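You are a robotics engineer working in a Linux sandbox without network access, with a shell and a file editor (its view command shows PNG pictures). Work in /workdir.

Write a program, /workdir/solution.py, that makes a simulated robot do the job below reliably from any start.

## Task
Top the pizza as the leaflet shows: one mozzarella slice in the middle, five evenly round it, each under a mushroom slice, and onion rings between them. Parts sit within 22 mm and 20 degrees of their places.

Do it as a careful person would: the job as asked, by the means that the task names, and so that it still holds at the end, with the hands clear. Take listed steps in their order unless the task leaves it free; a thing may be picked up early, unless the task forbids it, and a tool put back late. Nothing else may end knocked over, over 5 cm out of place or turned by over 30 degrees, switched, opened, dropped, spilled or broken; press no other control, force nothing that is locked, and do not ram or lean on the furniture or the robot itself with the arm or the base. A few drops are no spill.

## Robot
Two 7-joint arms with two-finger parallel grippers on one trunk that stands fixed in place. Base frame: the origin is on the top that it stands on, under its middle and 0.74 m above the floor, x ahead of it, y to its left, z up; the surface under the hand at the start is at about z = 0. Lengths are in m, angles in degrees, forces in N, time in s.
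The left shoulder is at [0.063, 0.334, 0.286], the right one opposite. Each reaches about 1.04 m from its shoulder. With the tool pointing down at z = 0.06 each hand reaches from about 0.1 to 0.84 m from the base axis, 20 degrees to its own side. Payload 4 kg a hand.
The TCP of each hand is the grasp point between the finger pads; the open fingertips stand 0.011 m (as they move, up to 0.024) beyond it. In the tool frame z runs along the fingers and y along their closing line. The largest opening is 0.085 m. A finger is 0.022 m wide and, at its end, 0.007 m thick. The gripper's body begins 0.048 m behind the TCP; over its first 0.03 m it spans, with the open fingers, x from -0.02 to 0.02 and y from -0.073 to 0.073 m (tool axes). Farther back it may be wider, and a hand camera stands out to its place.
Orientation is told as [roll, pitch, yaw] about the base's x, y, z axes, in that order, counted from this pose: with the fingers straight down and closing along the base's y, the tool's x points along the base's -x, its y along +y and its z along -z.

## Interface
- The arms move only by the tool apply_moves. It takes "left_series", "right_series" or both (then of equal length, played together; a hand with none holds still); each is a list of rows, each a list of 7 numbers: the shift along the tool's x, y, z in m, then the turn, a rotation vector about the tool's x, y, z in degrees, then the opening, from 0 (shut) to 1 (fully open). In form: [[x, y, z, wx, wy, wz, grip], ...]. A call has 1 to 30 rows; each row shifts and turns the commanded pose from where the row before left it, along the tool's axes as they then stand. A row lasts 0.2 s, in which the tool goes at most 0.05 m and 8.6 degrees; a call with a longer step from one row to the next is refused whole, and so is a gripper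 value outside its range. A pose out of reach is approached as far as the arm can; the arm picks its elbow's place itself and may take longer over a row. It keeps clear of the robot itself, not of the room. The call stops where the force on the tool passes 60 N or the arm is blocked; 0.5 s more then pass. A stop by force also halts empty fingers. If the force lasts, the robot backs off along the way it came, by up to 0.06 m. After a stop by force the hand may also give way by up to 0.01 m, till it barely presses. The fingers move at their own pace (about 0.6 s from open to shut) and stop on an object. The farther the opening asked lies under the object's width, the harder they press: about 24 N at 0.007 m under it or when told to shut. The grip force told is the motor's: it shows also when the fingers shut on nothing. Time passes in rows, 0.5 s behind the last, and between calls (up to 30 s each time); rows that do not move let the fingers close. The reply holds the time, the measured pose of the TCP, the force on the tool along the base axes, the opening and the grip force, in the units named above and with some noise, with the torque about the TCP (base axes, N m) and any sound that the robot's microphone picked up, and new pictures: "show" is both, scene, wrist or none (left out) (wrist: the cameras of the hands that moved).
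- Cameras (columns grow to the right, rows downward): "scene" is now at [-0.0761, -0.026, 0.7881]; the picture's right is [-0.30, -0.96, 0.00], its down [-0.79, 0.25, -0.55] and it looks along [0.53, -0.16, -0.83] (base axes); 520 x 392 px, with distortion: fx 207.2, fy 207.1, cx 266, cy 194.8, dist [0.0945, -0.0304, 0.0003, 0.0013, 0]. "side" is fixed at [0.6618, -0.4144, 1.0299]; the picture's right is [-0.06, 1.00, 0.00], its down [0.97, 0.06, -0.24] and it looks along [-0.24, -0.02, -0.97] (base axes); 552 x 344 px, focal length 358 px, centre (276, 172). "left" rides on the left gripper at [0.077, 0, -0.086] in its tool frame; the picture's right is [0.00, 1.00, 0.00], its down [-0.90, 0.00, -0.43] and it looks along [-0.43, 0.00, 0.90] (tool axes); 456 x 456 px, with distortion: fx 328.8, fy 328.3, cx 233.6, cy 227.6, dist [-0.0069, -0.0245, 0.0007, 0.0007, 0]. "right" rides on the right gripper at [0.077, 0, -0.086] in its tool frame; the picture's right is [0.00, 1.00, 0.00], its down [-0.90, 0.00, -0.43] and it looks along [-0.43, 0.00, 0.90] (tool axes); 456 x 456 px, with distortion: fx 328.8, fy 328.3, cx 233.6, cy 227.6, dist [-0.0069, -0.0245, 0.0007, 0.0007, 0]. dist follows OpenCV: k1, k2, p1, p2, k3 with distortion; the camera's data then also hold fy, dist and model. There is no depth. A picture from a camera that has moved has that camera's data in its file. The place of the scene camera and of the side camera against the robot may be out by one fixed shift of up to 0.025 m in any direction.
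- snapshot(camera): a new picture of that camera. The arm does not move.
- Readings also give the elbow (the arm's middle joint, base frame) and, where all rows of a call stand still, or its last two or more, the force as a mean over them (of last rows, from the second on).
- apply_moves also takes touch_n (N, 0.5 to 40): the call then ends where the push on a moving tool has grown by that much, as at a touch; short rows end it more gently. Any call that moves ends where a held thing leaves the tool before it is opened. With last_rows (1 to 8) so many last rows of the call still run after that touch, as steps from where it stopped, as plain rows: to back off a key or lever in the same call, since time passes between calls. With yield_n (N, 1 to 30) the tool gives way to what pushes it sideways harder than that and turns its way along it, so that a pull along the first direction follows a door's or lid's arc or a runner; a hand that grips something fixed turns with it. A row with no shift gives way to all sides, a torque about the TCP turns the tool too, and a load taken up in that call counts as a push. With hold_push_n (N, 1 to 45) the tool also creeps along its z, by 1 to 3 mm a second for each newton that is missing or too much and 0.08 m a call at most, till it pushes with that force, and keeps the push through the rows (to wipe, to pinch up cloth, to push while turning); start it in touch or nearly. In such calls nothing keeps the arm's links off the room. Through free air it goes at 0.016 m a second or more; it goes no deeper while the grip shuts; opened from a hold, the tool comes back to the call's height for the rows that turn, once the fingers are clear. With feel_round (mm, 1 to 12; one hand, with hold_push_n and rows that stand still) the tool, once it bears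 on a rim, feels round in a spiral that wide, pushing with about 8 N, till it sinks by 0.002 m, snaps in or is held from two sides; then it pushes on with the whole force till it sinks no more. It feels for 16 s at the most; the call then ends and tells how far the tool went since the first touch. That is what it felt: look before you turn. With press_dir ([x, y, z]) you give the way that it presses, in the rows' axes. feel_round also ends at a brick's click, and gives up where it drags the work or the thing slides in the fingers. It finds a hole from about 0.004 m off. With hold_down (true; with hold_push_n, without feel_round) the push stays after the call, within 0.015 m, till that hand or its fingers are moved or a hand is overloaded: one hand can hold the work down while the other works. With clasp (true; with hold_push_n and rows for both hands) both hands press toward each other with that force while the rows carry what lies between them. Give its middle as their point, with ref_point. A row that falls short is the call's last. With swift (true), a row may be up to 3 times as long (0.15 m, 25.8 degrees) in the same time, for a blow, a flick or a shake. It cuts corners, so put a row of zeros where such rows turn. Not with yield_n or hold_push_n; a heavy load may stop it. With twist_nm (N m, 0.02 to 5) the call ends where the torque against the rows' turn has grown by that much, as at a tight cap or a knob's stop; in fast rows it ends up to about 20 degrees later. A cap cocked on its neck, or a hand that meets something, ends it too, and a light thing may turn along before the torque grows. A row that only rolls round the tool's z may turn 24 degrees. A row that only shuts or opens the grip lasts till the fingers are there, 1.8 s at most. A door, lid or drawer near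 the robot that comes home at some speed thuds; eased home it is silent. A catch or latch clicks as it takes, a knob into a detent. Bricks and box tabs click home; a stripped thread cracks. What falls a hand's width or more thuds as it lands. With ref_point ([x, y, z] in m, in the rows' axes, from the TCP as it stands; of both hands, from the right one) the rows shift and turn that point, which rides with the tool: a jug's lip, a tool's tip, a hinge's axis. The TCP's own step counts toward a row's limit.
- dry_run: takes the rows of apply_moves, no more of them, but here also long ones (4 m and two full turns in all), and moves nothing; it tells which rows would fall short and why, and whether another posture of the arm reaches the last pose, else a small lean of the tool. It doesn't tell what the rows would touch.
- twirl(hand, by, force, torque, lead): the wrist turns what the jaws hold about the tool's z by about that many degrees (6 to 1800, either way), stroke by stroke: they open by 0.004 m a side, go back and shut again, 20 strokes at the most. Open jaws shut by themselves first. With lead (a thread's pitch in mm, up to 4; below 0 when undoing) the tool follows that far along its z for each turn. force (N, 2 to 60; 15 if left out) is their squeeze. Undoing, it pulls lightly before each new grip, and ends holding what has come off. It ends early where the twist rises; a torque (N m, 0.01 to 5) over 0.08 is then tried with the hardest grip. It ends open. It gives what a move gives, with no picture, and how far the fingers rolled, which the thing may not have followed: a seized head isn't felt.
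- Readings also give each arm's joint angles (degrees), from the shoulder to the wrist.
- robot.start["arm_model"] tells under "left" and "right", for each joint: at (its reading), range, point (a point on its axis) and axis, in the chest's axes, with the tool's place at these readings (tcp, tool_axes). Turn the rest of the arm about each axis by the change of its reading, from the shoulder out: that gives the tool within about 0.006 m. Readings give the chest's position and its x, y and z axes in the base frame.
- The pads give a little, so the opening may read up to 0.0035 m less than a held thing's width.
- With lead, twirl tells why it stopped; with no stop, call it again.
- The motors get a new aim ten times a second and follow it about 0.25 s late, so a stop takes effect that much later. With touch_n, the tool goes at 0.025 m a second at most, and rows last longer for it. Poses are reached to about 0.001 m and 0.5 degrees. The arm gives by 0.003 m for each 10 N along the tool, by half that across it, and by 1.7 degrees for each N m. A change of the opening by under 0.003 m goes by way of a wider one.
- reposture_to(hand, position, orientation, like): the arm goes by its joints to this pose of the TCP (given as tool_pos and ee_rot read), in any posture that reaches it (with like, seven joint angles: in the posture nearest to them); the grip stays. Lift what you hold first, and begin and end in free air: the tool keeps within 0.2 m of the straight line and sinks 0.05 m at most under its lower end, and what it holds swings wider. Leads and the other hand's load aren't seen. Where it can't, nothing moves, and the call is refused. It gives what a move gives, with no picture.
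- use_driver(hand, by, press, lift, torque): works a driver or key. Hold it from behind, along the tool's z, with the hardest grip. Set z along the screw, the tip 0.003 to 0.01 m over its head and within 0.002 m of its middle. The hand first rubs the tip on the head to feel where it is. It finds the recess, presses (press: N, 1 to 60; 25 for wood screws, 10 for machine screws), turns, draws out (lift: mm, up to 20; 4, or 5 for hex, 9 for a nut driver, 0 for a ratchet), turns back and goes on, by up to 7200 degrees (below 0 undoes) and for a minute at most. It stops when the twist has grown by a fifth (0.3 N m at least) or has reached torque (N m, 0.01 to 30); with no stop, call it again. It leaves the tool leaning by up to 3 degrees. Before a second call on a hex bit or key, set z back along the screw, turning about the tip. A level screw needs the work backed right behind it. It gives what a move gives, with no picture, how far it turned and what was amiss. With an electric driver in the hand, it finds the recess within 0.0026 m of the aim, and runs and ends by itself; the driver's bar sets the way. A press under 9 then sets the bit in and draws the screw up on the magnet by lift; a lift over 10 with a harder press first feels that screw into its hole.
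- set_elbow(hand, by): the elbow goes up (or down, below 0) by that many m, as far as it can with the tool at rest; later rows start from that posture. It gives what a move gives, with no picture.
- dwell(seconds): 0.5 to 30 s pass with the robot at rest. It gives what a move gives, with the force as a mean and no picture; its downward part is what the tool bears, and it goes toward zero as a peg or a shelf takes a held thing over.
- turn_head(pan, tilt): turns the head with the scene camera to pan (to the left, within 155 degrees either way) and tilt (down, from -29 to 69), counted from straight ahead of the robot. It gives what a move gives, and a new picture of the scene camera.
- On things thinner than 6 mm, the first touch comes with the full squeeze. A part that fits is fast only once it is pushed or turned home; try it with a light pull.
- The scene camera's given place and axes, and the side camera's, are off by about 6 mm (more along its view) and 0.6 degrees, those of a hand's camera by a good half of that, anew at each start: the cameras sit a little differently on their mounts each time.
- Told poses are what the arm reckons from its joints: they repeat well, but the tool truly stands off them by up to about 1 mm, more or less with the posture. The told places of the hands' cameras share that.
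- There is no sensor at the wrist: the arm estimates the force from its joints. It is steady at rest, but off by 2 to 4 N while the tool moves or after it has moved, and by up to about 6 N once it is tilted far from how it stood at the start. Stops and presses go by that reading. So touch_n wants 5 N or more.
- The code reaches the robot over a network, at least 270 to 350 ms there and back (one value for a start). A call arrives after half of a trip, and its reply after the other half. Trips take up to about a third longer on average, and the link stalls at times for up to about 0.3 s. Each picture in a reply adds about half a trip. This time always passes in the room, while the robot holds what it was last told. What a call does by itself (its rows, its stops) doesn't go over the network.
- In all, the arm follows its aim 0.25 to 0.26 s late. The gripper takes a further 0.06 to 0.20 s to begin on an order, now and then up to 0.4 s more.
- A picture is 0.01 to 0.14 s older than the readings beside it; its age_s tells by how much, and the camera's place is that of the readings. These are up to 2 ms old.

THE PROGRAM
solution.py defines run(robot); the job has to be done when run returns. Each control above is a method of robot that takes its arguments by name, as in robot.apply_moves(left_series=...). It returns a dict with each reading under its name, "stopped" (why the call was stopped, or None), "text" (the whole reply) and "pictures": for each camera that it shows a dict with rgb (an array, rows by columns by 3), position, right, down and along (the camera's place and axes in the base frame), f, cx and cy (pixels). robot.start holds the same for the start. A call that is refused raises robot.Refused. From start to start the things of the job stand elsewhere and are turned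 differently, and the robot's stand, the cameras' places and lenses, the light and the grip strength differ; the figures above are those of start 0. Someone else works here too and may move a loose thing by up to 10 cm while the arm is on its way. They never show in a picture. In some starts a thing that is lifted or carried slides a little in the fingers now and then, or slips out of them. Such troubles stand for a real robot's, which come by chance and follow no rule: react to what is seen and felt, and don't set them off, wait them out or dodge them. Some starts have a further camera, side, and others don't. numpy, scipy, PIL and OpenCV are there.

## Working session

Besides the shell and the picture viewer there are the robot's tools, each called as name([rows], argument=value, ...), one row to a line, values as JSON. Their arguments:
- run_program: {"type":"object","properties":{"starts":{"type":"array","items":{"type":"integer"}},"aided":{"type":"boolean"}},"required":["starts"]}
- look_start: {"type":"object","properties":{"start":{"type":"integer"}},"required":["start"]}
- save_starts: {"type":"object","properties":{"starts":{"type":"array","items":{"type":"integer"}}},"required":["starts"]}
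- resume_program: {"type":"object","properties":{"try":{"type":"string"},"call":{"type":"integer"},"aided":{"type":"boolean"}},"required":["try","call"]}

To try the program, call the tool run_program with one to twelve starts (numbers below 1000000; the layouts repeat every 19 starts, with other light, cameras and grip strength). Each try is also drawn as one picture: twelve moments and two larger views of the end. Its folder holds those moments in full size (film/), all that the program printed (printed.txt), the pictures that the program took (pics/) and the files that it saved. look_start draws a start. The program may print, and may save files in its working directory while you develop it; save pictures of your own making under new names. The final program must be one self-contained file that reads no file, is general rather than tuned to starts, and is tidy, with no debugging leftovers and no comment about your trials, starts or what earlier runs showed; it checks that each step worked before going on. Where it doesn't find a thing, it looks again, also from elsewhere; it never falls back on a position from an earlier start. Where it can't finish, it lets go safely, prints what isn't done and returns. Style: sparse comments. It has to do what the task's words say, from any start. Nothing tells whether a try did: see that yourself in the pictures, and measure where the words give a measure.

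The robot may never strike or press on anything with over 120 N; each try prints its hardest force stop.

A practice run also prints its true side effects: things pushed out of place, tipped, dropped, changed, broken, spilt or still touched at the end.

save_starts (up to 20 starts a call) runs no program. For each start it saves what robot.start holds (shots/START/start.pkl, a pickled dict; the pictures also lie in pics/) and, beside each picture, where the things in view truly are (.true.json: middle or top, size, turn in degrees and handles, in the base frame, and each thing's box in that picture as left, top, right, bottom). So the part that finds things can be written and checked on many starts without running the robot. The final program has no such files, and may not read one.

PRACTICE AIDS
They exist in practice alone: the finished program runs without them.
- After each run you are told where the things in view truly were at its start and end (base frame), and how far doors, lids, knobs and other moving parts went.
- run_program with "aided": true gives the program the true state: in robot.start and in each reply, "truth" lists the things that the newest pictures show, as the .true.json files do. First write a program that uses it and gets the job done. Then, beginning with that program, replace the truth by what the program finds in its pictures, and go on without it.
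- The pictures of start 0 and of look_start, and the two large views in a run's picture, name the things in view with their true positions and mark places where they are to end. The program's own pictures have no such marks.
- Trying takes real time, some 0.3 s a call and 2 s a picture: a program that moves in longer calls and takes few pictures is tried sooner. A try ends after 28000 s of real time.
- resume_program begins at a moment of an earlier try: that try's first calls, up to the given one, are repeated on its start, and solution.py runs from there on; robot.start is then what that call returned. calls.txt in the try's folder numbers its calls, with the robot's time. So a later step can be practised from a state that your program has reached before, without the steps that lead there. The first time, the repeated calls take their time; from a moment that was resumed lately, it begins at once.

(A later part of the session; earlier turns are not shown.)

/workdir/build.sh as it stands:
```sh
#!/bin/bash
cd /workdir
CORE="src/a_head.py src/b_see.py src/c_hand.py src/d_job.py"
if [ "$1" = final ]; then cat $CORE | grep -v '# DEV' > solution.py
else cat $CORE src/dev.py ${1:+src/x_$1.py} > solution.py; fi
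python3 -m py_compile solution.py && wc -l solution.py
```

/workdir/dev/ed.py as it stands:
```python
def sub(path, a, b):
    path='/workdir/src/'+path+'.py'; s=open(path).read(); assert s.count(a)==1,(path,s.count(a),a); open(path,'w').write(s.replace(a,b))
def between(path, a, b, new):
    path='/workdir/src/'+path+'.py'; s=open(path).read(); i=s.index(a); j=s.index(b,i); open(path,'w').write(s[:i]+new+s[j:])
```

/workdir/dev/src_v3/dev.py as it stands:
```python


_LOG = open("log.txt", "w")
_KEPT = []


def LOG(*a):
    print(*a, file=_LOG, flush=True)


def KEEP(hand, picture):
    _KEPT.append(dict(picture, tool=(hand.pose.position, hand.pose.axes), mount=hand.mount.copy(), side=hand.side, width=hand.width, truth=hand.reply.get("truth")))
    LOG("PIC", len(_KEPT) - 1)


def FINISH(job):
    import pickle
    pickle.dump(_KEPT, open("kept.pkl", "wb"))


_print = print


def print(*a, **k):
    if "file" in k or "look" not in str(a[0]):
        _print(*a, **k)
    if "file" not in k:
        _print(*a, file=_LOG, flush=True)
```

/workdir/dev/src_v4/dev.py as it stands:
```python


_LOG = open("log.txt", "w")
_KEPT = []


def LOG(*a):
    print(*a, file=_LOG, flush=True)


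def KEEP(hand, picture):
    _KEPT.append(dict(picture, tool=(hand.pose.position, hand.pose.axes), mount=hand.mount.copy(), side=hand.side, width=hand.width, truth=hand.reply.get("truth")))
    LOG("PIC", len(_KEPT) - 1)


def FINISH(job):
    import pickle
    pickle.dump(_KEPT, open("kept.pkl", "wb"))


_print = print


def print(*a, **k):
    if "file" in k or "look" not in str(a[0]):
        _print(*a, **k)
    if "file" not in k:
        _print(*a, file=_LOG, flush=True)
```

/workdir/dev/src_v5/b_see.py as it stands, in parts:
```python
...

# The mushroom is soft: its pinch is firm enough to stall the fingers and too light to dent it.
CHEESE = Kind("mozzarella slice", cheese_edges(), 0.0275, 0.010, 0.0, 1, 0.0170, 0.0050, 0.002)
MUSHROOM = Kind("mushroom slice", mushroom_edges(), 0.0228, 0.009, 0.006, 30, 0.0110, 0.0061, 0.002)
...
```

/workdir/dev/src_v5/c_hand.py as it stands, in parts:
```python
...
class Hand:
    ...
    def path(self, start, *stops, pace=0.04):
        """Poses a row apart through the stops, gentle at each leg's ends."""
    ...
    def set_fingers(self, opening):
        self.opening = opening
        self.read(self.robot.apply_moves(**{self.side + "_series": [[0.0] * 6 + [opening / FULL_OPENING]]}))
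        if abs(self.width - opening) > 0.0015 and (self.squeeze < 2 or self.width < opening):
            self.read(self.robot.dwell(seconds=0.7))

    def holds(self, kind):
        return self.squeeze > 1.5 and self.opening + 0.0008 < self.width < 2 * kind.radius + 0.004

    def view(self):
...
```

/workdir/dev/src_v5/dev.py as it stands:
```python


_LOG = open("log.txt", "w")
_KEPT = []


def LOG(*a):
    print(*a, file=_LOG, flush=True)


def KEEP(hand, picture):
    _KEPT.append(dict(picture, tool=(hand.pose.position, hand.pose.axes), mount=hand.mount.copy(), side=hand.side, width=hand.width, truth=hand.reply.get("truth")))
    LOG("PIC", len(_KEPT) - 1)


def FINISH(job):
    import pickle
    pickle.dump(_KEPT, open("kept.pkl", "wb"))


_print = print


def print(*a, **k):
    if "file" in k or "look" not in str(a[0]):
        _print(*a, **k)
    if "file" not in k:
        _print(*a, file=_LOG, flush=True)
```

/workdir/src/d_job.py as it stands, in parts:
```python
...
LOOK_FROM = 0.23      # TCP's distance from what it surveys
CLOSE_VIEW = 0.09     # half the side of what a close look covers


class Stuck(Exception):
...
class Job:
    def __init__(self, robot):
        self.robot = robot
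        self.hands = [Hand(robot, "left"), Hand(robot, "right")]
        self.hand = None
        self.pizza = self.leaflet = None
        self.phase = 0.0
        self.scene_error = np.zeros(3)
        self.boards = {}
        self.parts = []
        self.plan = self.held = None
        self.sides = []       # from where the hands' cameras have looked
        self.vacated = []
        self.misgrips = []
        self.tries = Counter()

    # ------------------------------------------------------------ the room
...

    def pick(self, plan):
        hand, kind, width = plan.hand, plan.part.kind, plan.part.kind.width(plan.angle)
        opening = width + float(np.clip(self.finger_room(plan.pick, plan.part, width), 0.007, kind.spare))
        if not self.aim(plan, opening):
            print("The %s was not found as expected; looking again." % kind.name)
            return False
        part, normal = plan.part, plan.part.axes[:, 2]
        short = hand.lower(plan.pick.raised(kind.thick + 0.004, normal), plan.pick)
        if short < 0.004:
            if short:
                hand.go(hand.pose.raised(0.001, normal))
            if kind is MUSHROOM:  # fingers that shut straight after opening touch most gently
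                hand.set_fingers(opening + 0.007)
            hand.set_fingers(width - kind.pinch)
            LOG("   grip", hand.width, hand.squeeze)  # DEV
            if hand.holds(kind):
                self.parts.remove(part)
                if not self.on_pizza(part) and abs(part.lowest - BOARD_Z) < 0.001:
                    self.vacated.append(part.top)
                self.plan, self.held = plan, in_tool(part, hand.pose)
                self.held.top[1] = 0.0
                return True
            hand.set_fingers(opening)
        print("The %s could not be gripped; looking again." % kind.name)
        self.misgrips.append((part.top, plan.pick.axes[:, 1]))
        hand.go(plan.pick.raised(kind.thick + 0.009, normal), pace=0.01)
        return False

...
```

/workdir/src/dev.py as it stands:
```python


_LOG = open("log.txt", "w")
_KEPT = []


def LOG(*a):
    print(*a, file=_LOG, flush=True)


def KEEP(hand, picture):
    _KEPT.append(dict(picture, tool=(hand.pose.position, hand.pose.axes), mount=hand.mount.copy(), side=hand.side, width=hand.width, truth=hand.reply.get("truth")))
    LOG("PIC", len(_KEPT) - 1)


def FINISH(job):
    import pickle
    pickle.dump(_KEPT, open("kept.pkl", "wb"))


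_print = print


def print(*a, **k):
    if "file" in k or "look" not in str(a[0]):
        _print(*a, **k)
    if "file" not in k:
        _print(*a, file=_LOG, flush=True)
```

```bash
cd /workdir && cat > /tmp/kp.py <<'E'
import glob,re,numpy as np,collections
for f in sorted(glob.glob('runs/0[123]*/log.txt')):
    d=collections.defaultdict(list); cur=None
    for l in open(f):
        if l.startswith('PLAN'): cur=l.split()[1:3]
        elif l.startswith('   grip') and cur:
            try: w,F=map(float,l.split()[1:3])
            except: continue
            w*=1000
            if cur[1]=='mozzarella' and w>51: d[cur[0]+' ch'].append(F/(w-50))
            if cur[1]=='onion' and w>37.5: d[cur[0]+' on'].append(F/(w-35))
            if cur[1]=='mushroom' and w>41: d[cur[0]+' mu'].append(F/(w-39.5))
    if d: print(f.split('/')[1],'  '.join('%s %.1f(%d)'%(k,np.mean(v),len(v)) for k,v in sorted(d.items())))
E
python3 /tmp/kp.py | tail -42; grep -h "   set" runs/*/log.txt | awk '$3<2.5' | awk '{printf "%s/%s ", $2,$3}'
```

```text
010_start6 left ch 3.2(5)  right ch 2.8(1)  right mu 3.0(1)
011_start13 left ch 3.5(1)  right ch 3.1(5)  right mu 3.2(5)  right on 3.7(5)
011_start6 left ch 3.0(4)  left mu 2.9(2)  left on 3.7(2)  right ch 3.0(2)  right mu 2.9(3)  right on 3.3(3)
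012_start0 right ch 2.6(6)  right mu 2.7(5)  right on 2.7(5)
012_start1 left ch 3.6(6)  left mu 3.4(5)  left on 3.8(3)  right on 3.4(2)
012_start2 left ch 2.9(7)  left mu 3.1(5)  left on 2.7(3)  right on 2.9(2)
012_start3 left ch 3.0(1)  right ch 3.3(5)  right mu 3.2(5)  right on 3.7(5)
012_start4 right ch 2.2(6)  right mu 2.2(5)  right on 2.4(5)
012_start5 right ch 3.8(7)  right mu 3.6(5)  right on 4.1(5)
012_start7 left ch 2.8(5)  left mu 3.0(2)  left on 3.0(3)  right ch 2.8(2)  right mu 2.5(3)  right on 3.1(2)
012_start8 left ch 2.4(6)  left mu 2.2(5)  left on 2.7(3)  right on 2.6(2)
014_start12 left ch 2.0(5)  left mu 2.3(2)  left on 1.9(3)  right ch 1.7(1)  right mu 1.9(3)  right on 2.0(2)
014_start9 right ch 4.3(6)  right mu 3.4(5)  right on 4.9(5)
015_start14 left ch 3.0(1)  right ch 3.0(8)  right mu 3.3(7)
015_start15 left ch 3.9(10)  left mu 3.5(8)  left on 4.5(3)  right on 4.3(3)
016_start16 left ch 3.7(5)  left mu 8.7(1)  left on 3.8(3)  right ch 3.6(2)  right mu 3.5(1)  right on 3.8(2)
017_start14 left ch 2.8(1)  right ch 3.1(8)  right mu 3.3(8)  right on 3.9(9)
017_start17 left ch 3.4(10)  left mu 3.3(8)  left on 4.1(4)  right on 4.0(4)
017_start18 left ch 3.7(8)  left mu 4.1(6)  left on 4.0(6)  right on 3.9(4)
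017_start19 right ch 3.4(9)  right mu 3.9(7)  right on 4.1(10)
017_start20 left ch 2.7(5)  left on 2.6(1)  right ch 2.7(7)  right mu 2.8(6)  right on 2.7(7)
017_start22 left ch 2.7(1)  right ch 2.7(8)  right mu 2.9(7)  right on 3.1(9)
018_start20 left ch 2.7(7)  left mu 2.6(5)  left on 2.7(3)  right on 2.9(3)
018_start23 right ch 4.9(6)  right mu 4.6(7)  right on 4.6(7)
018_start32 left ch 1.8(2)  right ch 2.0(4)  right mu 2.0(5)  right on 2.2(5)
030_start21 left ch 2.8(4)  left mu 2.9(2)  left on 3.2(3)  right ch 2.8(2)  right mu 2.7(3)  right on 3.1(2)
030_start24 right ch 3.0(6)  right mu 3.2(5)  right on 3.0(5)
030_start25 left ch 4.3(7)  left mu 4.1(2)  right mu 4.7(3)  right on 4.6(5)
030_start26 left ch 2.9(6)  left mu 2.9(6)  left on 3.0(2)  right on 3.1(3)
030_start27 left ch 2.7(6)  left mu 3.2(5)  left on 3.3(3)  right on 3.1(2)
030_start28 right ch 3.5(6)  right mu 3.6(5)  right on 4.7(5)
030_start29 left ch 3.4(5)  right ch 3.7(1)  right mu 3.4(5)  right on 3.8(5)
030_start30 right ch 2.6(6)  right mu 2.6(5)  right on 2.9(5)
033_start118 right ch 5.3(6)  right mu 5.0(4)  right on 5.7(5)
0.0616/0.0 0.0616/0.0 0.0616/0.0 0.0517/0.0 0.0517/0.2 0.0517/0.1 0.0517/0.0 0.0616/0.0 0.0612/0.1 0.0612/0.0 0.0616/0.0 0.0516/0.2 0.0516/0.1 0.0516/0.0 0.046/0.0 0.046/0.1 0.0503/0.1 0.0616/0.1 0.0616/0.1 0.0504/0.2 0.0512/0.1 0.0517/0.1 0.0517/0.0 0.0517/0.1 0.0517/0.0 0.0461/0.1 0.0463/0.1 0.0463/0.0 0.0463/0.0 0.0612/0.0 0.0616/0.1 0.0612/0.1 0.0616/0.1 0.0517/0.1 0.0517/0.1 0.0517/0.1 0.0463/0.0 0.0463/0.1 0.0461/0.0 0.0612/0.1 0.0616/0.1 0.0512/0.0 0.0516/0.0 0.0516/0.1 0.0512/0.1 0.0512/0.1 0.046/0.0 0.0464/0.1 0.046/0.1 0.0464/0.0 0.046/0.0 0.0611/0.1 0.0616/0.1 0.0616/0.0 0.0515/0.2 0.0509/0.1 0.0456/0.0 0.0456/0.0 0.0464/0.0 0.0464/0.0 0.0464/0.2 0.0607/0.0 0.0617/0.0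 0.0607/0.0 0.0617/0.1 0.0607/0.0 0.0521/0.0 0.0515/0.2 0.0521/0.0 0.0393/0.1 0.0459/0.1 0.0465/0.2 0.0465/0.1 0.0469/0.0 0.0617/0.0 0.0617/0.1 0.0617/0.1 0.0521/0.0 0.0516/0.1 0.0521/0.0 0.0461/0.0 0.0463/0.0 0.0463/0.1 0.0468/0.0 0.0504/0.0 0.0396/0.1 0.0389/0.1 
```

```bash
cd /workdir && cp -r src dev/src_v6 && python3 - <<'E'
import sys; sys.path.insert(0,'dev')
from ed import *
sub('b_see','''# The mushroom is soft: its pinch is firm enough to stall the fingers and too light to dent it.
''','')
sub('c_hand','''    def holds(self, kind):
        return self.squeeze > 1.5 and self.opening + 0.0008 < self.width < 2 * kind.radius + 0.004
''','''    def shut_lightly(self, width):
        """Feels for a soft part's width, and shuts so little beyond it that the fingers only just press."""
        for attempt in range(16):
            self.set_fingers(width + 0.004 + 0.0007 * (attempt % 7))
            self.set_fingers(width - 0.0014)
            LOG("      light %.2f -> %.1f / %.1f" % (1000 * self.opening, 1000 * self.width, self.squeeze))  # DEV
            if self.squeeze > 1.5:
                return
            width = (width + self.width + 0.0005 * self.squeeze) / 2

    def holds(self, kind):
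        return self.squeeze > 0.5 and self.width < 2 * kind.radius + 0.004
''')
sub('d_job','''            if kind is MUSHROOM:  # fingers that shut straight after opening touch most gently
                hand.set_fingers(opening + 0.007)
            hand.set_fingers(width - kind.pinch)
            LOG("   grip", hand.width, hand.squeeze)  # DEV
            if hand.holds(kind):
''','''            if self.grip(hand, kind, width):
''')
sub('d_job','''    def pick(self, plan):
''','''    def grip(self, hand, kind, width):
        """The cheese shows how stiff the fingers are; a pinch of stiff ones would dent a mushroom."""
        if kind is MUSHROOM and (not self.stiffness or np.median(self.stiffness) > STIFF):
            hand.shut_lightly(width)
        else:
            hand.set_fingers(width - kind.pinch)
        LOG("   grip", hand.width, hand.squeeze)  # DEV
        if kind is CHEESE and hand.width > hand.opening + 0.002:
            self.stiffness.append(hand.squeeze / (hand.width - hand.opening))
        return hand.holds(kind)

    def pick(self, plan):
''')
sub('d_job','''        self.misgrips = []
''','''        self.misgrips = []
        self.stiffness = []
''')
sub('d_job','''CLOSE_VIEW = 0.09     # half the side of what a close look covers
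''','''CLOSE_VIEW = 0.09     # half the side of what a close look covers
STIFF = 3700          # N of squeeze for each m that the fingers stop short
''')
E
./build.sh
```

```text
1445 solution.py
```

run_program(starts=[118,23,25,9], aided=true)

```text
start 118: the program ran to its end; ended at 517 s after 240 calls; force stops 0; side effects: none; picture: runs/038_start118/film.png
truly, at the start (base frame, m): pizza base middle [0.417, -0.247, 0.008], turned -45.0 degrees; mozzarella slice middle [0.117, -0.116, 0.017], turned 159.0 degrees; mozzarella slice middle [0.183, -0.174, 0.017], turned -134.0 degrees; mozzarella slice middle [0.177, -0.048, 0.017], turned -67.0 degrees; mozzarella slice middle [0.243, -0.106, 0.017], turned 0.0 degrees; mozzarella slice middle [0.236, 0.019, 0.017], turned 67.0 degrees; mozzarella slice middle [0.302, -0.039, 0.017], turned 134.0 degrees; mushroom slice middle [0.491, -0.473, 0.017], turned 155.0 degrees; mushroom slice middle [0.538, -0.521, 0.017], turned -138.0 degrees; mushroom slice middle [0.586, -0.57, 0.017], turned -71.0 degrees; mushroom slice middle [0.542, -0.423, 0.017], turned -4.0 degrees; mushroom slice middle [0.59, -0.471, 0.017], turned 63.0 degrees; onion ring middle [0.593, -0.372, 0.017], turned 155.0 degrees; onion ring middle [0.641, -0.42, 0.017], turned -138.0 degrees; onion ring middle [0.689, -0.468, 0.017], turned -71.0 degrees; onion ring middle [0.643, -0.321, 0.017], turned -4.0 degrees
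truly, at the end (base frame, m): pizza base middle [0.417, -0.247, 0.008], turned -45.0 degrees; mozzarella slice middle [0.407, -0.322, 0.015], turned -49.0 degrees; mozzarella slice middle [0.384, -0.182, 0.015], turned -52.0 degrees; mozzarella slice middle [0.471, -0.195, 0.015], turned -40.0 degrees; mozzarella slice middle [0.413, -0.249, 0.015], turned -41.0 degrees; mozzarella slice middle [0.343, -0.26, 0.015], turned -42.0 degrees; mozzarella slice middle [0.484, -0.281, 0.015], turned -51.0 degrees; mushroom slice middle [0.407, -0.321, 0.024], turned 171.0 degrees; mushroom slice middle [0.484, -0.282, 0.024], turned -117.0 degrees; mushroom slice middle [0.471, -0.195, 0.024], turned -45.0 degrees; mushroom slice middle [0.382, -0.183, 0.024], turned 28.0 degrees; mushroom slice middle [0.344, -0.26, 0.024], turned 99.0 degrees; onion ring middle [0.433, -0.154, 0.015], turned 173.0 degrees; onion ring middle [0.35, -0.318, 0.015], turned -153.0 degrees; onion ring middle [0.461, -0.335, 0.015], turned -57.0 degrees; onion ring middle [0.512, -0.233, 0.015], turned 6.0 degrees
The pizza is topped.

start 23: the program ran to its end; ended at 539 s after 249 calls; force stops 0; side effects: none; picture: runs/038_start23/film.png
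truly, at the start (base frame, m): pizza base middle [0.417, -0.247, 0.008], turned -45.0 degrees; mozzarella slice middle [0.117, -0.116, 0.017], turned 159.0 degrees; mozzarella slice middle [0.183, -0.174, 0.017], turned -134.0 degrees; mozzarella slice middle [0.177, -0.048, 0.017], turned -67.0 degrees; mozzarella slice middle [0.243, -0.106, 0.017], turned 0.0 degrees; mozzarella slice middle [0.236, 0.019, 0.017], turned 67.0 degrees; mozzarella slice middle [0.302, -0.039, 0.017], turned 134.0 degrees; mushroom slice middle [0.491, -0.473, 0.017], turned 155.0 degrees; mushroom slice middle [0.538, -0.521, 0.017], turned -138.0 degrees; mushroom slice middle [0.586, -0.57, 0.017], turned -71.0 degrees; mushroom slice middle [0.542, -0.423, 0.017], turned -4.0 degrees; mushroom slice middle [0.59, -0.471, 0.017], turned 63.0 degrees; onion ring middle [0.593, -0.372, 0.017], turned 155.0 degrees; onion ring middle [0.641, -0.42, 0.017], turned -138.0 degrees; onion ring middle [0.689, -0.468, 0.017], turned -71.0 degrees; onion ring middle [0.643, -0.321, 0.017], turned -4.0 degrees
truly, at the end (base frame, m): pizza base middle [0.417, -0.247, 0.008], turned -45.0 degrees; mozzarella slice middle [0.407, -0.323, 0.015], turned -43.0 degrees; mozzarella slice middle [0.383, -0.182, 0.015], turned -43.0 degrees; mozzarella slice middle [0.472, -0.194, 0.015], turned -42.0 degrees; mozzarella slice middle [0.417, -0.244, 0.015], turned -44.0 degrees; mozzarella slice middle [0.344, -0.259, 0.015], turned -48.0 degrees; mozzarella slice middle [0.485, -0.283, 0.015], turned -43.0 degrees; mushroom slice middle [0.406, -0.32, 0.024], turned 171.0 degrees; mushroom slice middle [0.486, -0.282, 0.024], turned -117.0 degrees; mushroom slice middle [0.472, -0.194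, 0.024], turned -45.0 degrees; mushroom slice middle [0.384, -0.182, 0.024], turned 27.0 degrees; mushroom slice middle [0.345, -0.26, 0.024], turned 99.0 degrees; onion ring middle [0.351, -0.317, 0.015], turned 139.0 degrees; onion ring middle [0.463, -0.334, 0.015], turned -126.0 degrees; onion ring middle [0.333, -0.204, 0.015], turned -24.0 degrees; onion ring middle [0.513, -0.234, 0.015], turned 6.0 degrees
The pizza is topped.

start 25: the program ran to its end; ended at 619 s after 269 calls; force stops 0; side effects: none; picture: runs/038_start25/film.png
truly, at the start (base frame, m): pizza base middle [0.354, 0.031, 0.008], turned -93.0 degrees; mozzarella slice middle [0.258, 0.354, 0.017], turned 108.0 degrees; mozzarella slice middle [0.256, 0.266, 0.017], turned 175.0 degrees; mozzarella slice middle [0.348, 0.352, 0.017], turned -118.0 degrees; mozzarella slice middle [0.346, 0.264, 0.017], turned -51.0 degrees; mozzarella slice middle [0.438, 0.349, 0.017], turned 16.0 degrees; mozzarella slice middle [0.435, 0.261, 0.017], turned 83.0 degrees; mushroom slice middle [0.265, -0.19, 0.017], turned 109.0 degrees; mushroom slice middle [0.263, -0.258, 0.017], turned 176.0 degrees; mushroom slice middle [0.261, -0.326, 0.017], turned -117.0 degrees; mushroom slice middle [0.336, -0.193, 0.017], turned -50.0 degrees; mushroom slice middle [0.335, -0.261, 0.017], turned 17.0 degrees; onion ring middle [0.409, -0.194, 0.017], turned 109.0 degrees; onion ring middle [0.407, -0.262, 0.017], turned 176.0 degrees; onion ring middle [0.405, -0.33, 0.017], turned -117.0 degrees; onion ring middle [0.481, -0.196, 0.017], turned -50.0 degrees
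truly, at the end (base frame, m): pizza base middle [0.354, 0.031, 0.008], turned -93.0 degrees; mozzarella slice middle [0.375, -0.038, 0.015], turned -95.0 degrees; mozzarella slice middle [0.376, 0.105, 0.015], turned -86.0 degrees; mozzarella slice middle [0.429, 0.032, 0.015], turned -96.0 degrees; mozzarella slice middle [0.354, 0.031, 0.015], turned -93.0 degrees; mozzarella slice middle [0.292, -0.012, 0.015], turned -91.0 degrees; mozzarella slice middle [0.293, 0.075, 0.015], turned -86.0 degrees; mushroom slice middle [0.292, -0.015, 0.024], turned 126.0 degrees; mushroom slice middle [0.378, -0.041, 0.024], turned -162.0 degrees; mushroom slice middle [0.429, 0.031, 0.024], turned -90.0 degrees; mushroom slice middle [0.378, 0.103, 0.024], turned -18.0 degrees; mushroom slice middle [0.294, 0.075, 0.024], turned 54.0 degrees; onion ring middle [0.258, 0.031, 0.015], turned 154.0 degrees; onion ring middle [0.323, -0.06, 0.015], turned 173.0 degrees; onion ring middle [0.43, -0.025, 0.015], turned -81.0 degrees; onion ring middle [0.431, 0.088, 0.015], turned 16.0 degrees
The pizza is topped.

start 9: the program ran to its end; ended at 547 s after 245 calls; force stops 0; side effects: none; picture: runs/038_start9/film.png
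truly, at the start (base frame, m): pizza base middle [0.382, -0.283, 0.008], turned -45.0 degrees; mozzarella slice middle [0.094, -0.125, 0.017], turned 159.0 degrees; mozzarella slice middle [0.161, -0.182, 0.017], turned -134.0 degrees; mozzarella slice middle [0.152, -0.056, 0.017], turned -67.0 degrees; mozzarella slice middle [0.219, -0.113, 0.017], turned 0.0 degrees; mozzarella slice middle [0.211, 0.012, 0.017], turned 67.0 degrees; mozzarella slice middle [0.278, -0.045, 0.017], turned 134.0 degrees; mushroom slice middle [0.456, -0.509, 0.017], turned 155.0 degrees; mushroom slice middle [0.503, -0.557, 0.017], turned -138.0 degrees; mushroom slice middle [0.551, -0.605, 0.017], turned -71.0 degrees; mushroom slice middle [0.506, -0.459, 0.017], turned -4.0 degrees; mushroom slice middle [0.555, -0.507, 0.017], turned 63.0 degrees; onion ring middle [0.557, -0.407, 0.017], turned 155.0 degrees; onion ring middle [0.605, -0.455, 0.017], turned -138.0 degrees; onion ring middle [0.653, -0.503, 0.017], turned -71.0 degrees; onion ring middle [0.608, -0.356, 0.017], turned -4.0 degrees
truly, at the end (base frame, m): pizza base middle [0.382, -0.283, 0.008], turned -45.0 degrees; mozzarella slice middle [0.37, -0.357, 0.015], turned -41.0 degrees; mozzarella slice middle [0.348, -0.216, 0.015], turned -41.0 degrees; mozzarella slice middle [0.434, -0.23, 0.015], turned -39.0 degrees; mozzarella slice middle [0.382, -0.284, 0.015], turned -48.0 degrees; mozzarella slice middle [0.307, -0.294, 0.015], turned -41.0 degrees; mozzarella slice middle [0.448, -0.316, 0.015], turned -50.0 degrees; mushroom slice middle [0.371, -0.357, 0.024], turned 171.0 degrees; mushroom slice middle [0.448, -0.318, 0.024], turned -117.0 degrees; mushroom slice middle [0.436, -0.231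, 0.024], turned -45.0 degrees; mushroom slice middle [0.348, -0.217, 0.024], turned 26.0 degrees; mushroom slice middle [0.308, -0.295, 0.024], turned 99.0 degrees; onion ring middle [0.425, -0.368, 0.015], turned 169.0 degrees; onion ring middle [0.313, -0.351, 0.015], turned -147.0 degrees; onion ring middle [0.398, -0.188, 0.015], turned -35.0 degrees; onion ring middle [0.477, -0.268, 0.015], turned 7.0 degrees
The pizza is topped.
```

```bash
cd /workdir; for r in runs/038_*; do echo == $r; awk '/^PLAN/ {m=($3=="mushroom"); if(m) printf "\n%s %s: ",$2,$0~/angle/ ? "": ""} m && /light/ {printf "%s>%s/%s ",$2,$4,$6} m && /in hand/ {printf " | %s", $0} m && /   set/ {printf " | set %s %s",$2,$3} /FAILED|slipped|could not|not found/ {printf "\n!! %s", $0}' $r/log.txt; echo; done
```

```text
== runs/038_start118

right : 44.20>44.4/1.5 43.98>44.4/0.9 43.71>44.4/0.7 43.53>44.1/1.8  |    in hand [ 0.2 -0.5 -0. ] -0.3 score 0.89 | set 0.0441 1.2
right : 44.20>44.8/0.0 43.80>44.1/1.4 43.60>44.4/0.9 43.53>44.1/1.4 43.46>44.1/0.8 43.28>43.7/1.4 43.14>42.7/5.1  |    in hand [ 0.1 -0.8 -0. ] 0.1 score 0.91 | set 0.0427 4.5
right : 44.20>44.8/1.3 44.13>44.8/0.9 43.99>44.1/0.8 43.54>44.4/0.9 43.50>43.7/1.3 43.22>44.1/0.9 43.19>43.7/2.2  |    in hand [-0.4 -0.2 -0. ] 0.1 score 0.93 | set 0.0437 2.1
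right : 44.20>44.1/0.8 43.65>44.4/0.9 43.55>44.1/2.1  |    in hand [-0.7  0.1 -0. ] -0.2 score 0.88 | set 0.0441 2.0
right : 44.20>44.8/0.3 43.88>44.1/0.6 43.44>44.4/1.6  |    in hand [ 0.3 -1.1 -0.1] -0.4 score 0.88 | set 0.0444 1.4
== runs/038_start23

right : 44.20>44.5/0.7 43.83>44.5/0.9 43.69>44.2/1.2 43.54>44.5/1.0 43.57>44.5/1.2 43.64>44.2/1.8  |    in hand [ 0.3 -0.1 -0. ] -0.2 score 0.89 | set 0.0442 1.6
right : 44.20>44.8/0.1 43.83>44.2/0.8 43.51>44.5/1.1 43.58>44.5/1.0 43.59>44.2/1.3 43.52>44.2/0.5 43.29>43.5/1.9  |    in hand [ 0.3 -0.2 -0. ] -0.2 score 0.93 | set 0.0435 2.0
right : 44.20>44.8/0.5 43.93>44.2/1.5 43.74>44.5/0.7 43.59>44.2/1.6  |    in hand [ 0.1 -0.3 -0. ] 0.1 score 0.91 | set 0.0442 1.6
right : 44.20>44.8/0.0 43.80>44.5/0.9 43.68>44.2/1.3 43.56>44.2/0.8 43.38>43.5/1.8  |    in hand [ 0.  -0.1 -0. ] 0.1 score 0.86 | set 0.0435 1.7
right : 44.20>44.8/0.4 43.90>44.2/1.5 43.73>44.5/1.1 43.69>44.5/1.0 43.64>44.2/0.8 43.42>44.5/1.5 43.64>44.5/1.3 43.69>44.2/0.8 43.45>44.5/1.0 43.52>43.5/2.1  |    in hand [-0.2  0.1 -0. ] -0.1 score 0.88 | set 0.0435 2.2
== runs/038_start25

!! FAILED MOVE stopped in row 13 (left hand): the held thing left the tool; the comma 152.6 mm 43.3 deg [-1.1, -1.7, -0.1]
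!! The mozzarella slice slipped out of the fingers; looking for it.
right : 44.20>44.4/0.6 43.75>44.8/0.8 43.77>44.4/1.1 43.66>44.4/1.2 43.63>44.1/1.3 43.49>44.1/1.0 43.35>43.7/1.3 43.15>42.7/4.6 
!! FAILED MOVE stopped in row 11 (right hand): the held thing left the tool; the comm 1.3 mm 0.4 deg [1.0, -0.5, -0.4] | set 0.0437 0.1
!! The mushroom slice slipped out of the fingers; looking for it.
right : 44.20>44.8/0.0 43.80>44.1/1.4 43.60>44.1/1.3 43.48>43.7/1.7  |    in hand [-0.3  0.4  0. ] -0.1 score 0.88 | set 0.0437 2.2
right : 44.20>44.8/0.3 43.88>44.1/0.8 43.49>44.1/1.2 43.39>44.4/1.0 43.45>44.1/1.9  |    in hand [-0.1 -0.2  0. ] 0.2 score 0.89 | set 0.0437 2.1
left : 44.20>44.4/0.5 43.73>44.1/1.7  |    in hand [-0.2 -0.2 -0.1] 0.0 score 0.93 | set 0.0441 1.5
left : 44.20>44.8/0.1 43.83>44.4/1.3 43.74>44.1/1.5 43.59>44.4/1.2 43.60>44.4/1.3 43.62>44.1/0.9 43.39>44.4/0.6 43.34>43.7/1.7  |    in hand [-0.1 -0.9 -0. ] 0.0 score 0.91 | set 0.0437 1.8
== runs/038_start9

!! The mozzarella slice was not found as expected; looking again.
right : 44.20>44.7/0.8 43.95>44.7/0.9 43.85>44.4/0.7 43.60>44.1/1.5 43.53>44.1/1.7  |    in hand [ 0.6 -0.4 -0. ] -0.2 score 0.90 | set 0.0441 0.8
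right : 44.20>44.4/0.5 43.73>44.4/1.0 43.61>44.4/0.7 43.48>44.1/1.5 43.47>44.1/1.1 43.36>43.5/1.9  |    in hand [-0.2 -0.5 -0. ] -0.3 score 0.87 | set 0.0435 2.0
right : 44.20>44.7/0.7 43.92>44.1/1.0 43.56>44.4/1.1 43.56>43.5/1.8  |    in hand [ 0.1 -0.9 -0. ] -0.0 score 0.88 | set 0.0435 2.0
right : 44.20>44.7/0.2 43.80>44.1/1.1 43.52>44.4/1.1 43.54>44.1/1.3 43.44>44.1/0.9 43.30>43.5/1.5 43.07>44.1/1.7  |    in hand [-0.3 -0.2 -0. ] 0.0 score 0.90 | set 0.0441 1.8
right : 44.20>44.7/0.1 43.77>44.1/0.8 43.44>43.5/2.1  |    in hand [ 0.3 -0.6 -0. ] -0.0 score 0.84 | set 0.0435 2.4
```

```bash
cd /workdir && cat > /tmp/simg.py <<'E'
import glob,numpy as np
D=[]
for f in glob.glob('runs/037*/log.txt'):
    for l in open(f):
        if l.startswith('LIGHT'):
            t=l.split(); n=int(t[1]); a,w,F=float(t[8]),float(t[10]),float(t[12])
            if n<2 or (n==2 and F>0.3): D.append((a,w,F))
for f in glob.glob('runs/038*/log.txt'):
    for l in open(f):
        if 'light ' in l and '->' in l:
            t=l.split(); D.append((float(t[1]),float(t[3]),float(t[5])))
D=np.array(sorted(D)); rng=np.random.default_rng(0)
def draw(a):
    i=np.searchsorted(D[:,0],a); j=np.clip(i+rng.integers(-10,10),0,len(D)-1); return D[j,1:]
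for m,c,k,thr in [(1.4,.5,.5,1.5),(1.3,.5,.5,1.5),(1.55,.7,.5,1.5),(1.5,.7,.5,1.5),(1.45,.6,.5,1.5),(1.4,.6,.5,1.5),(1.4,.5,.35,1.5),(1.45,.6,.35,1.5),(1.5,.6,.35,1.5),(1.5,.6,.3,1.5)]:
    N=4000; n=0; low=0; low2=0; fail=0; weak=0
    for _ in range(N):
        w=45.6
        for t in range(16):
            a=w-m; W,F=draw(a); n+=1; low+=a<43.2; low2+=a<43.05
            if F>thr: weak+=W>44.3; break
            w=(1-k)*w+k*(W+c*F)
        else: fail+=1
    print(m,c,k,thr,'attempts %.1f low %.3f low2 %.4f fail %.3f weak %.2f'%(n/N,low/N,low2/N,fail/N,weak/N))
E
python3 /tmp/simg.py
```

```text
1.4 0.5 0.5 1.5 attempts 5.8 low 0.123 low2 0.0000 fail 0.003 weak 0.05
1.3 0.5 0.5 1.5 attempts 7.5 low 0.047 low2 0.0000 fail 0.035 weak 0.05
1.55 0.7 0.5 1.5 attempts 5.7 low 0.078 low2 0.0045 fail 0.009 weak 0.03
1.5 0.7 0.5 1.5 attempts 6.8 low 0.060 low2 0.0000 fail 0.024 weak 0.03
1.45 0.6 0.5 1.5 attempts 6.3 low 0.102 low2 0.0000 fail 0.009 weak 0.03
1.4 0.6 0.5 1.5 attempts 7.1 low 0.052 low2 0.0000 fail 0.028 weak 0.03
1.4 0.5 0.35 1.5 attempts 7.1 low 0.025 low2 0.0000 fail 0.009 weak 0.04
1.45 0.6 0.35 1.5 attempts 7.6 low 0.010 low2 0.0000 fail 0.025 weak 0.03
1.5 0.6 0.35 1.5 attempts 6.9 low 0.025 low2 0.0000 fail 0.010 weak 0.04
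1.5 0.6 0.3 1.5 attempts 7.4 low 0.013 low2 0.0000 fail 0.013 weak 0.04
```

```bash
cd /workdir && python3 - <<'E'
import sys; sys.path.insert(0,'dev')
from ed import *
sub('c_hand','for attempt in range(16):','for attempt in range(20):')
sub('c_hand','width = (width + self.width + 0.0005 * self.squeeze) / 2','width += (self.width + 0.0005 * self.squeeze - width) / 3')
sub('c_hand','self.squeeze > 0.5 and','self.squeeze > 0.35 and')
E
./build.sh final && cp solution.py dev/final_v2.py && grep -n "LOG\|KEEP\|FINISH\|DEV\|truth\|open(" solution.py; python3 -m pyflakes solution.py 2>&1 | head; cat dev/measure.py; cat dev/end031.txt | head -3; cat dev/lastsheet.py
```

```text
1396 solution.py
python3.13: No module named pyflakes
"""measure.py FILE: lines 'start px py yaw | mozz x y yaw; ... | mush ... | onion ...'"""
import sys,numpy as np
u=lambda a:np.array([np.cos(np.radians(a)),np.sin(np.radians(a))]); wrap=lambda d:(d+180)%360-180
for line in open(sys.argv[1]):
    head,*groups=line.split('|'); n,x,y,yaw=map(float,head.split()); c=np.array([x,y]); ph=yaw+90; out=[]
    for name,g,slots in zip(('mozz','mush','onion'),groups,([(0,0)]+[(75,72*i) for i in range(5)],[(75,72*i) for i in range(5)],[(96,72*i+36) for i in range(5)])):
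        e=[];t=[];used=set()
        for p in g.split(';'):
            p=list(map(float,p.split())); d=[np.linalg.norm(c+r*u(ph+a)-p[:2]) for r,a in slots]; k=int(np.argmin(d)); used.add(k); e.append(d[k])
            if name=='mush': t.append(abs(wrap(p[2]-yaw-slots[k][1])))
        out.append('%s %d slots max %.1f mm'%(name,len(used),max(e))+(' %.0f deg'%max(t) if t else ''))
    print(int(n),' | '.join(out))
100 443 -231 -46 | 430 -304;408 -164;494 -177;441 -230;367 -242;509 -263 | 431 -304 171;509 -264 -116;495 -177 -45;408 -165 27;368 -243 99 | 358 -187;375 -300;457 -136;537 -215
101 354 31 -93 | 291 -11;378 103;430 30;353 32;294 77;376 -41 | 292 -11 126;376 -41 -162;429 29 -91;379 101 -18;295 75 54 | 432 86;257 34;327 123;431 -27
102 341 32 -90 | 279 -9;365 106;418 32;341 32;281 78;364 -39 | 280 -12 126;364 -40 -162;417 32 -90;364 102 -18;281 74 54 | 419 87;312 -59;245 32;418 -26
import sys,glob,cv2,numpy as np
ims=[]
for r in sorted(glob.glob('/workdir/runs/'+sys.argv[1]+'*')):
    f=[p for p in sorted(glob.glob(r+'/pics/*')) if p.endswith(('.png','.jpg')) and ('left' in p or 'right' in p)][-1]
    im=cv2.imread(f)[0:330,55:405].copy(); cv2.putText(im,r.split('start')[-1],(5,22),0,0.8,(0,255,255),2); ims.append(im)
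while len(ims)%4: ims.append(0*ims[0])
cv2.imwrite('/tmp/last.png',np.vstack([np.hstack(ims[i:i+4]) for i in range(0,len(ims),4)]))
```

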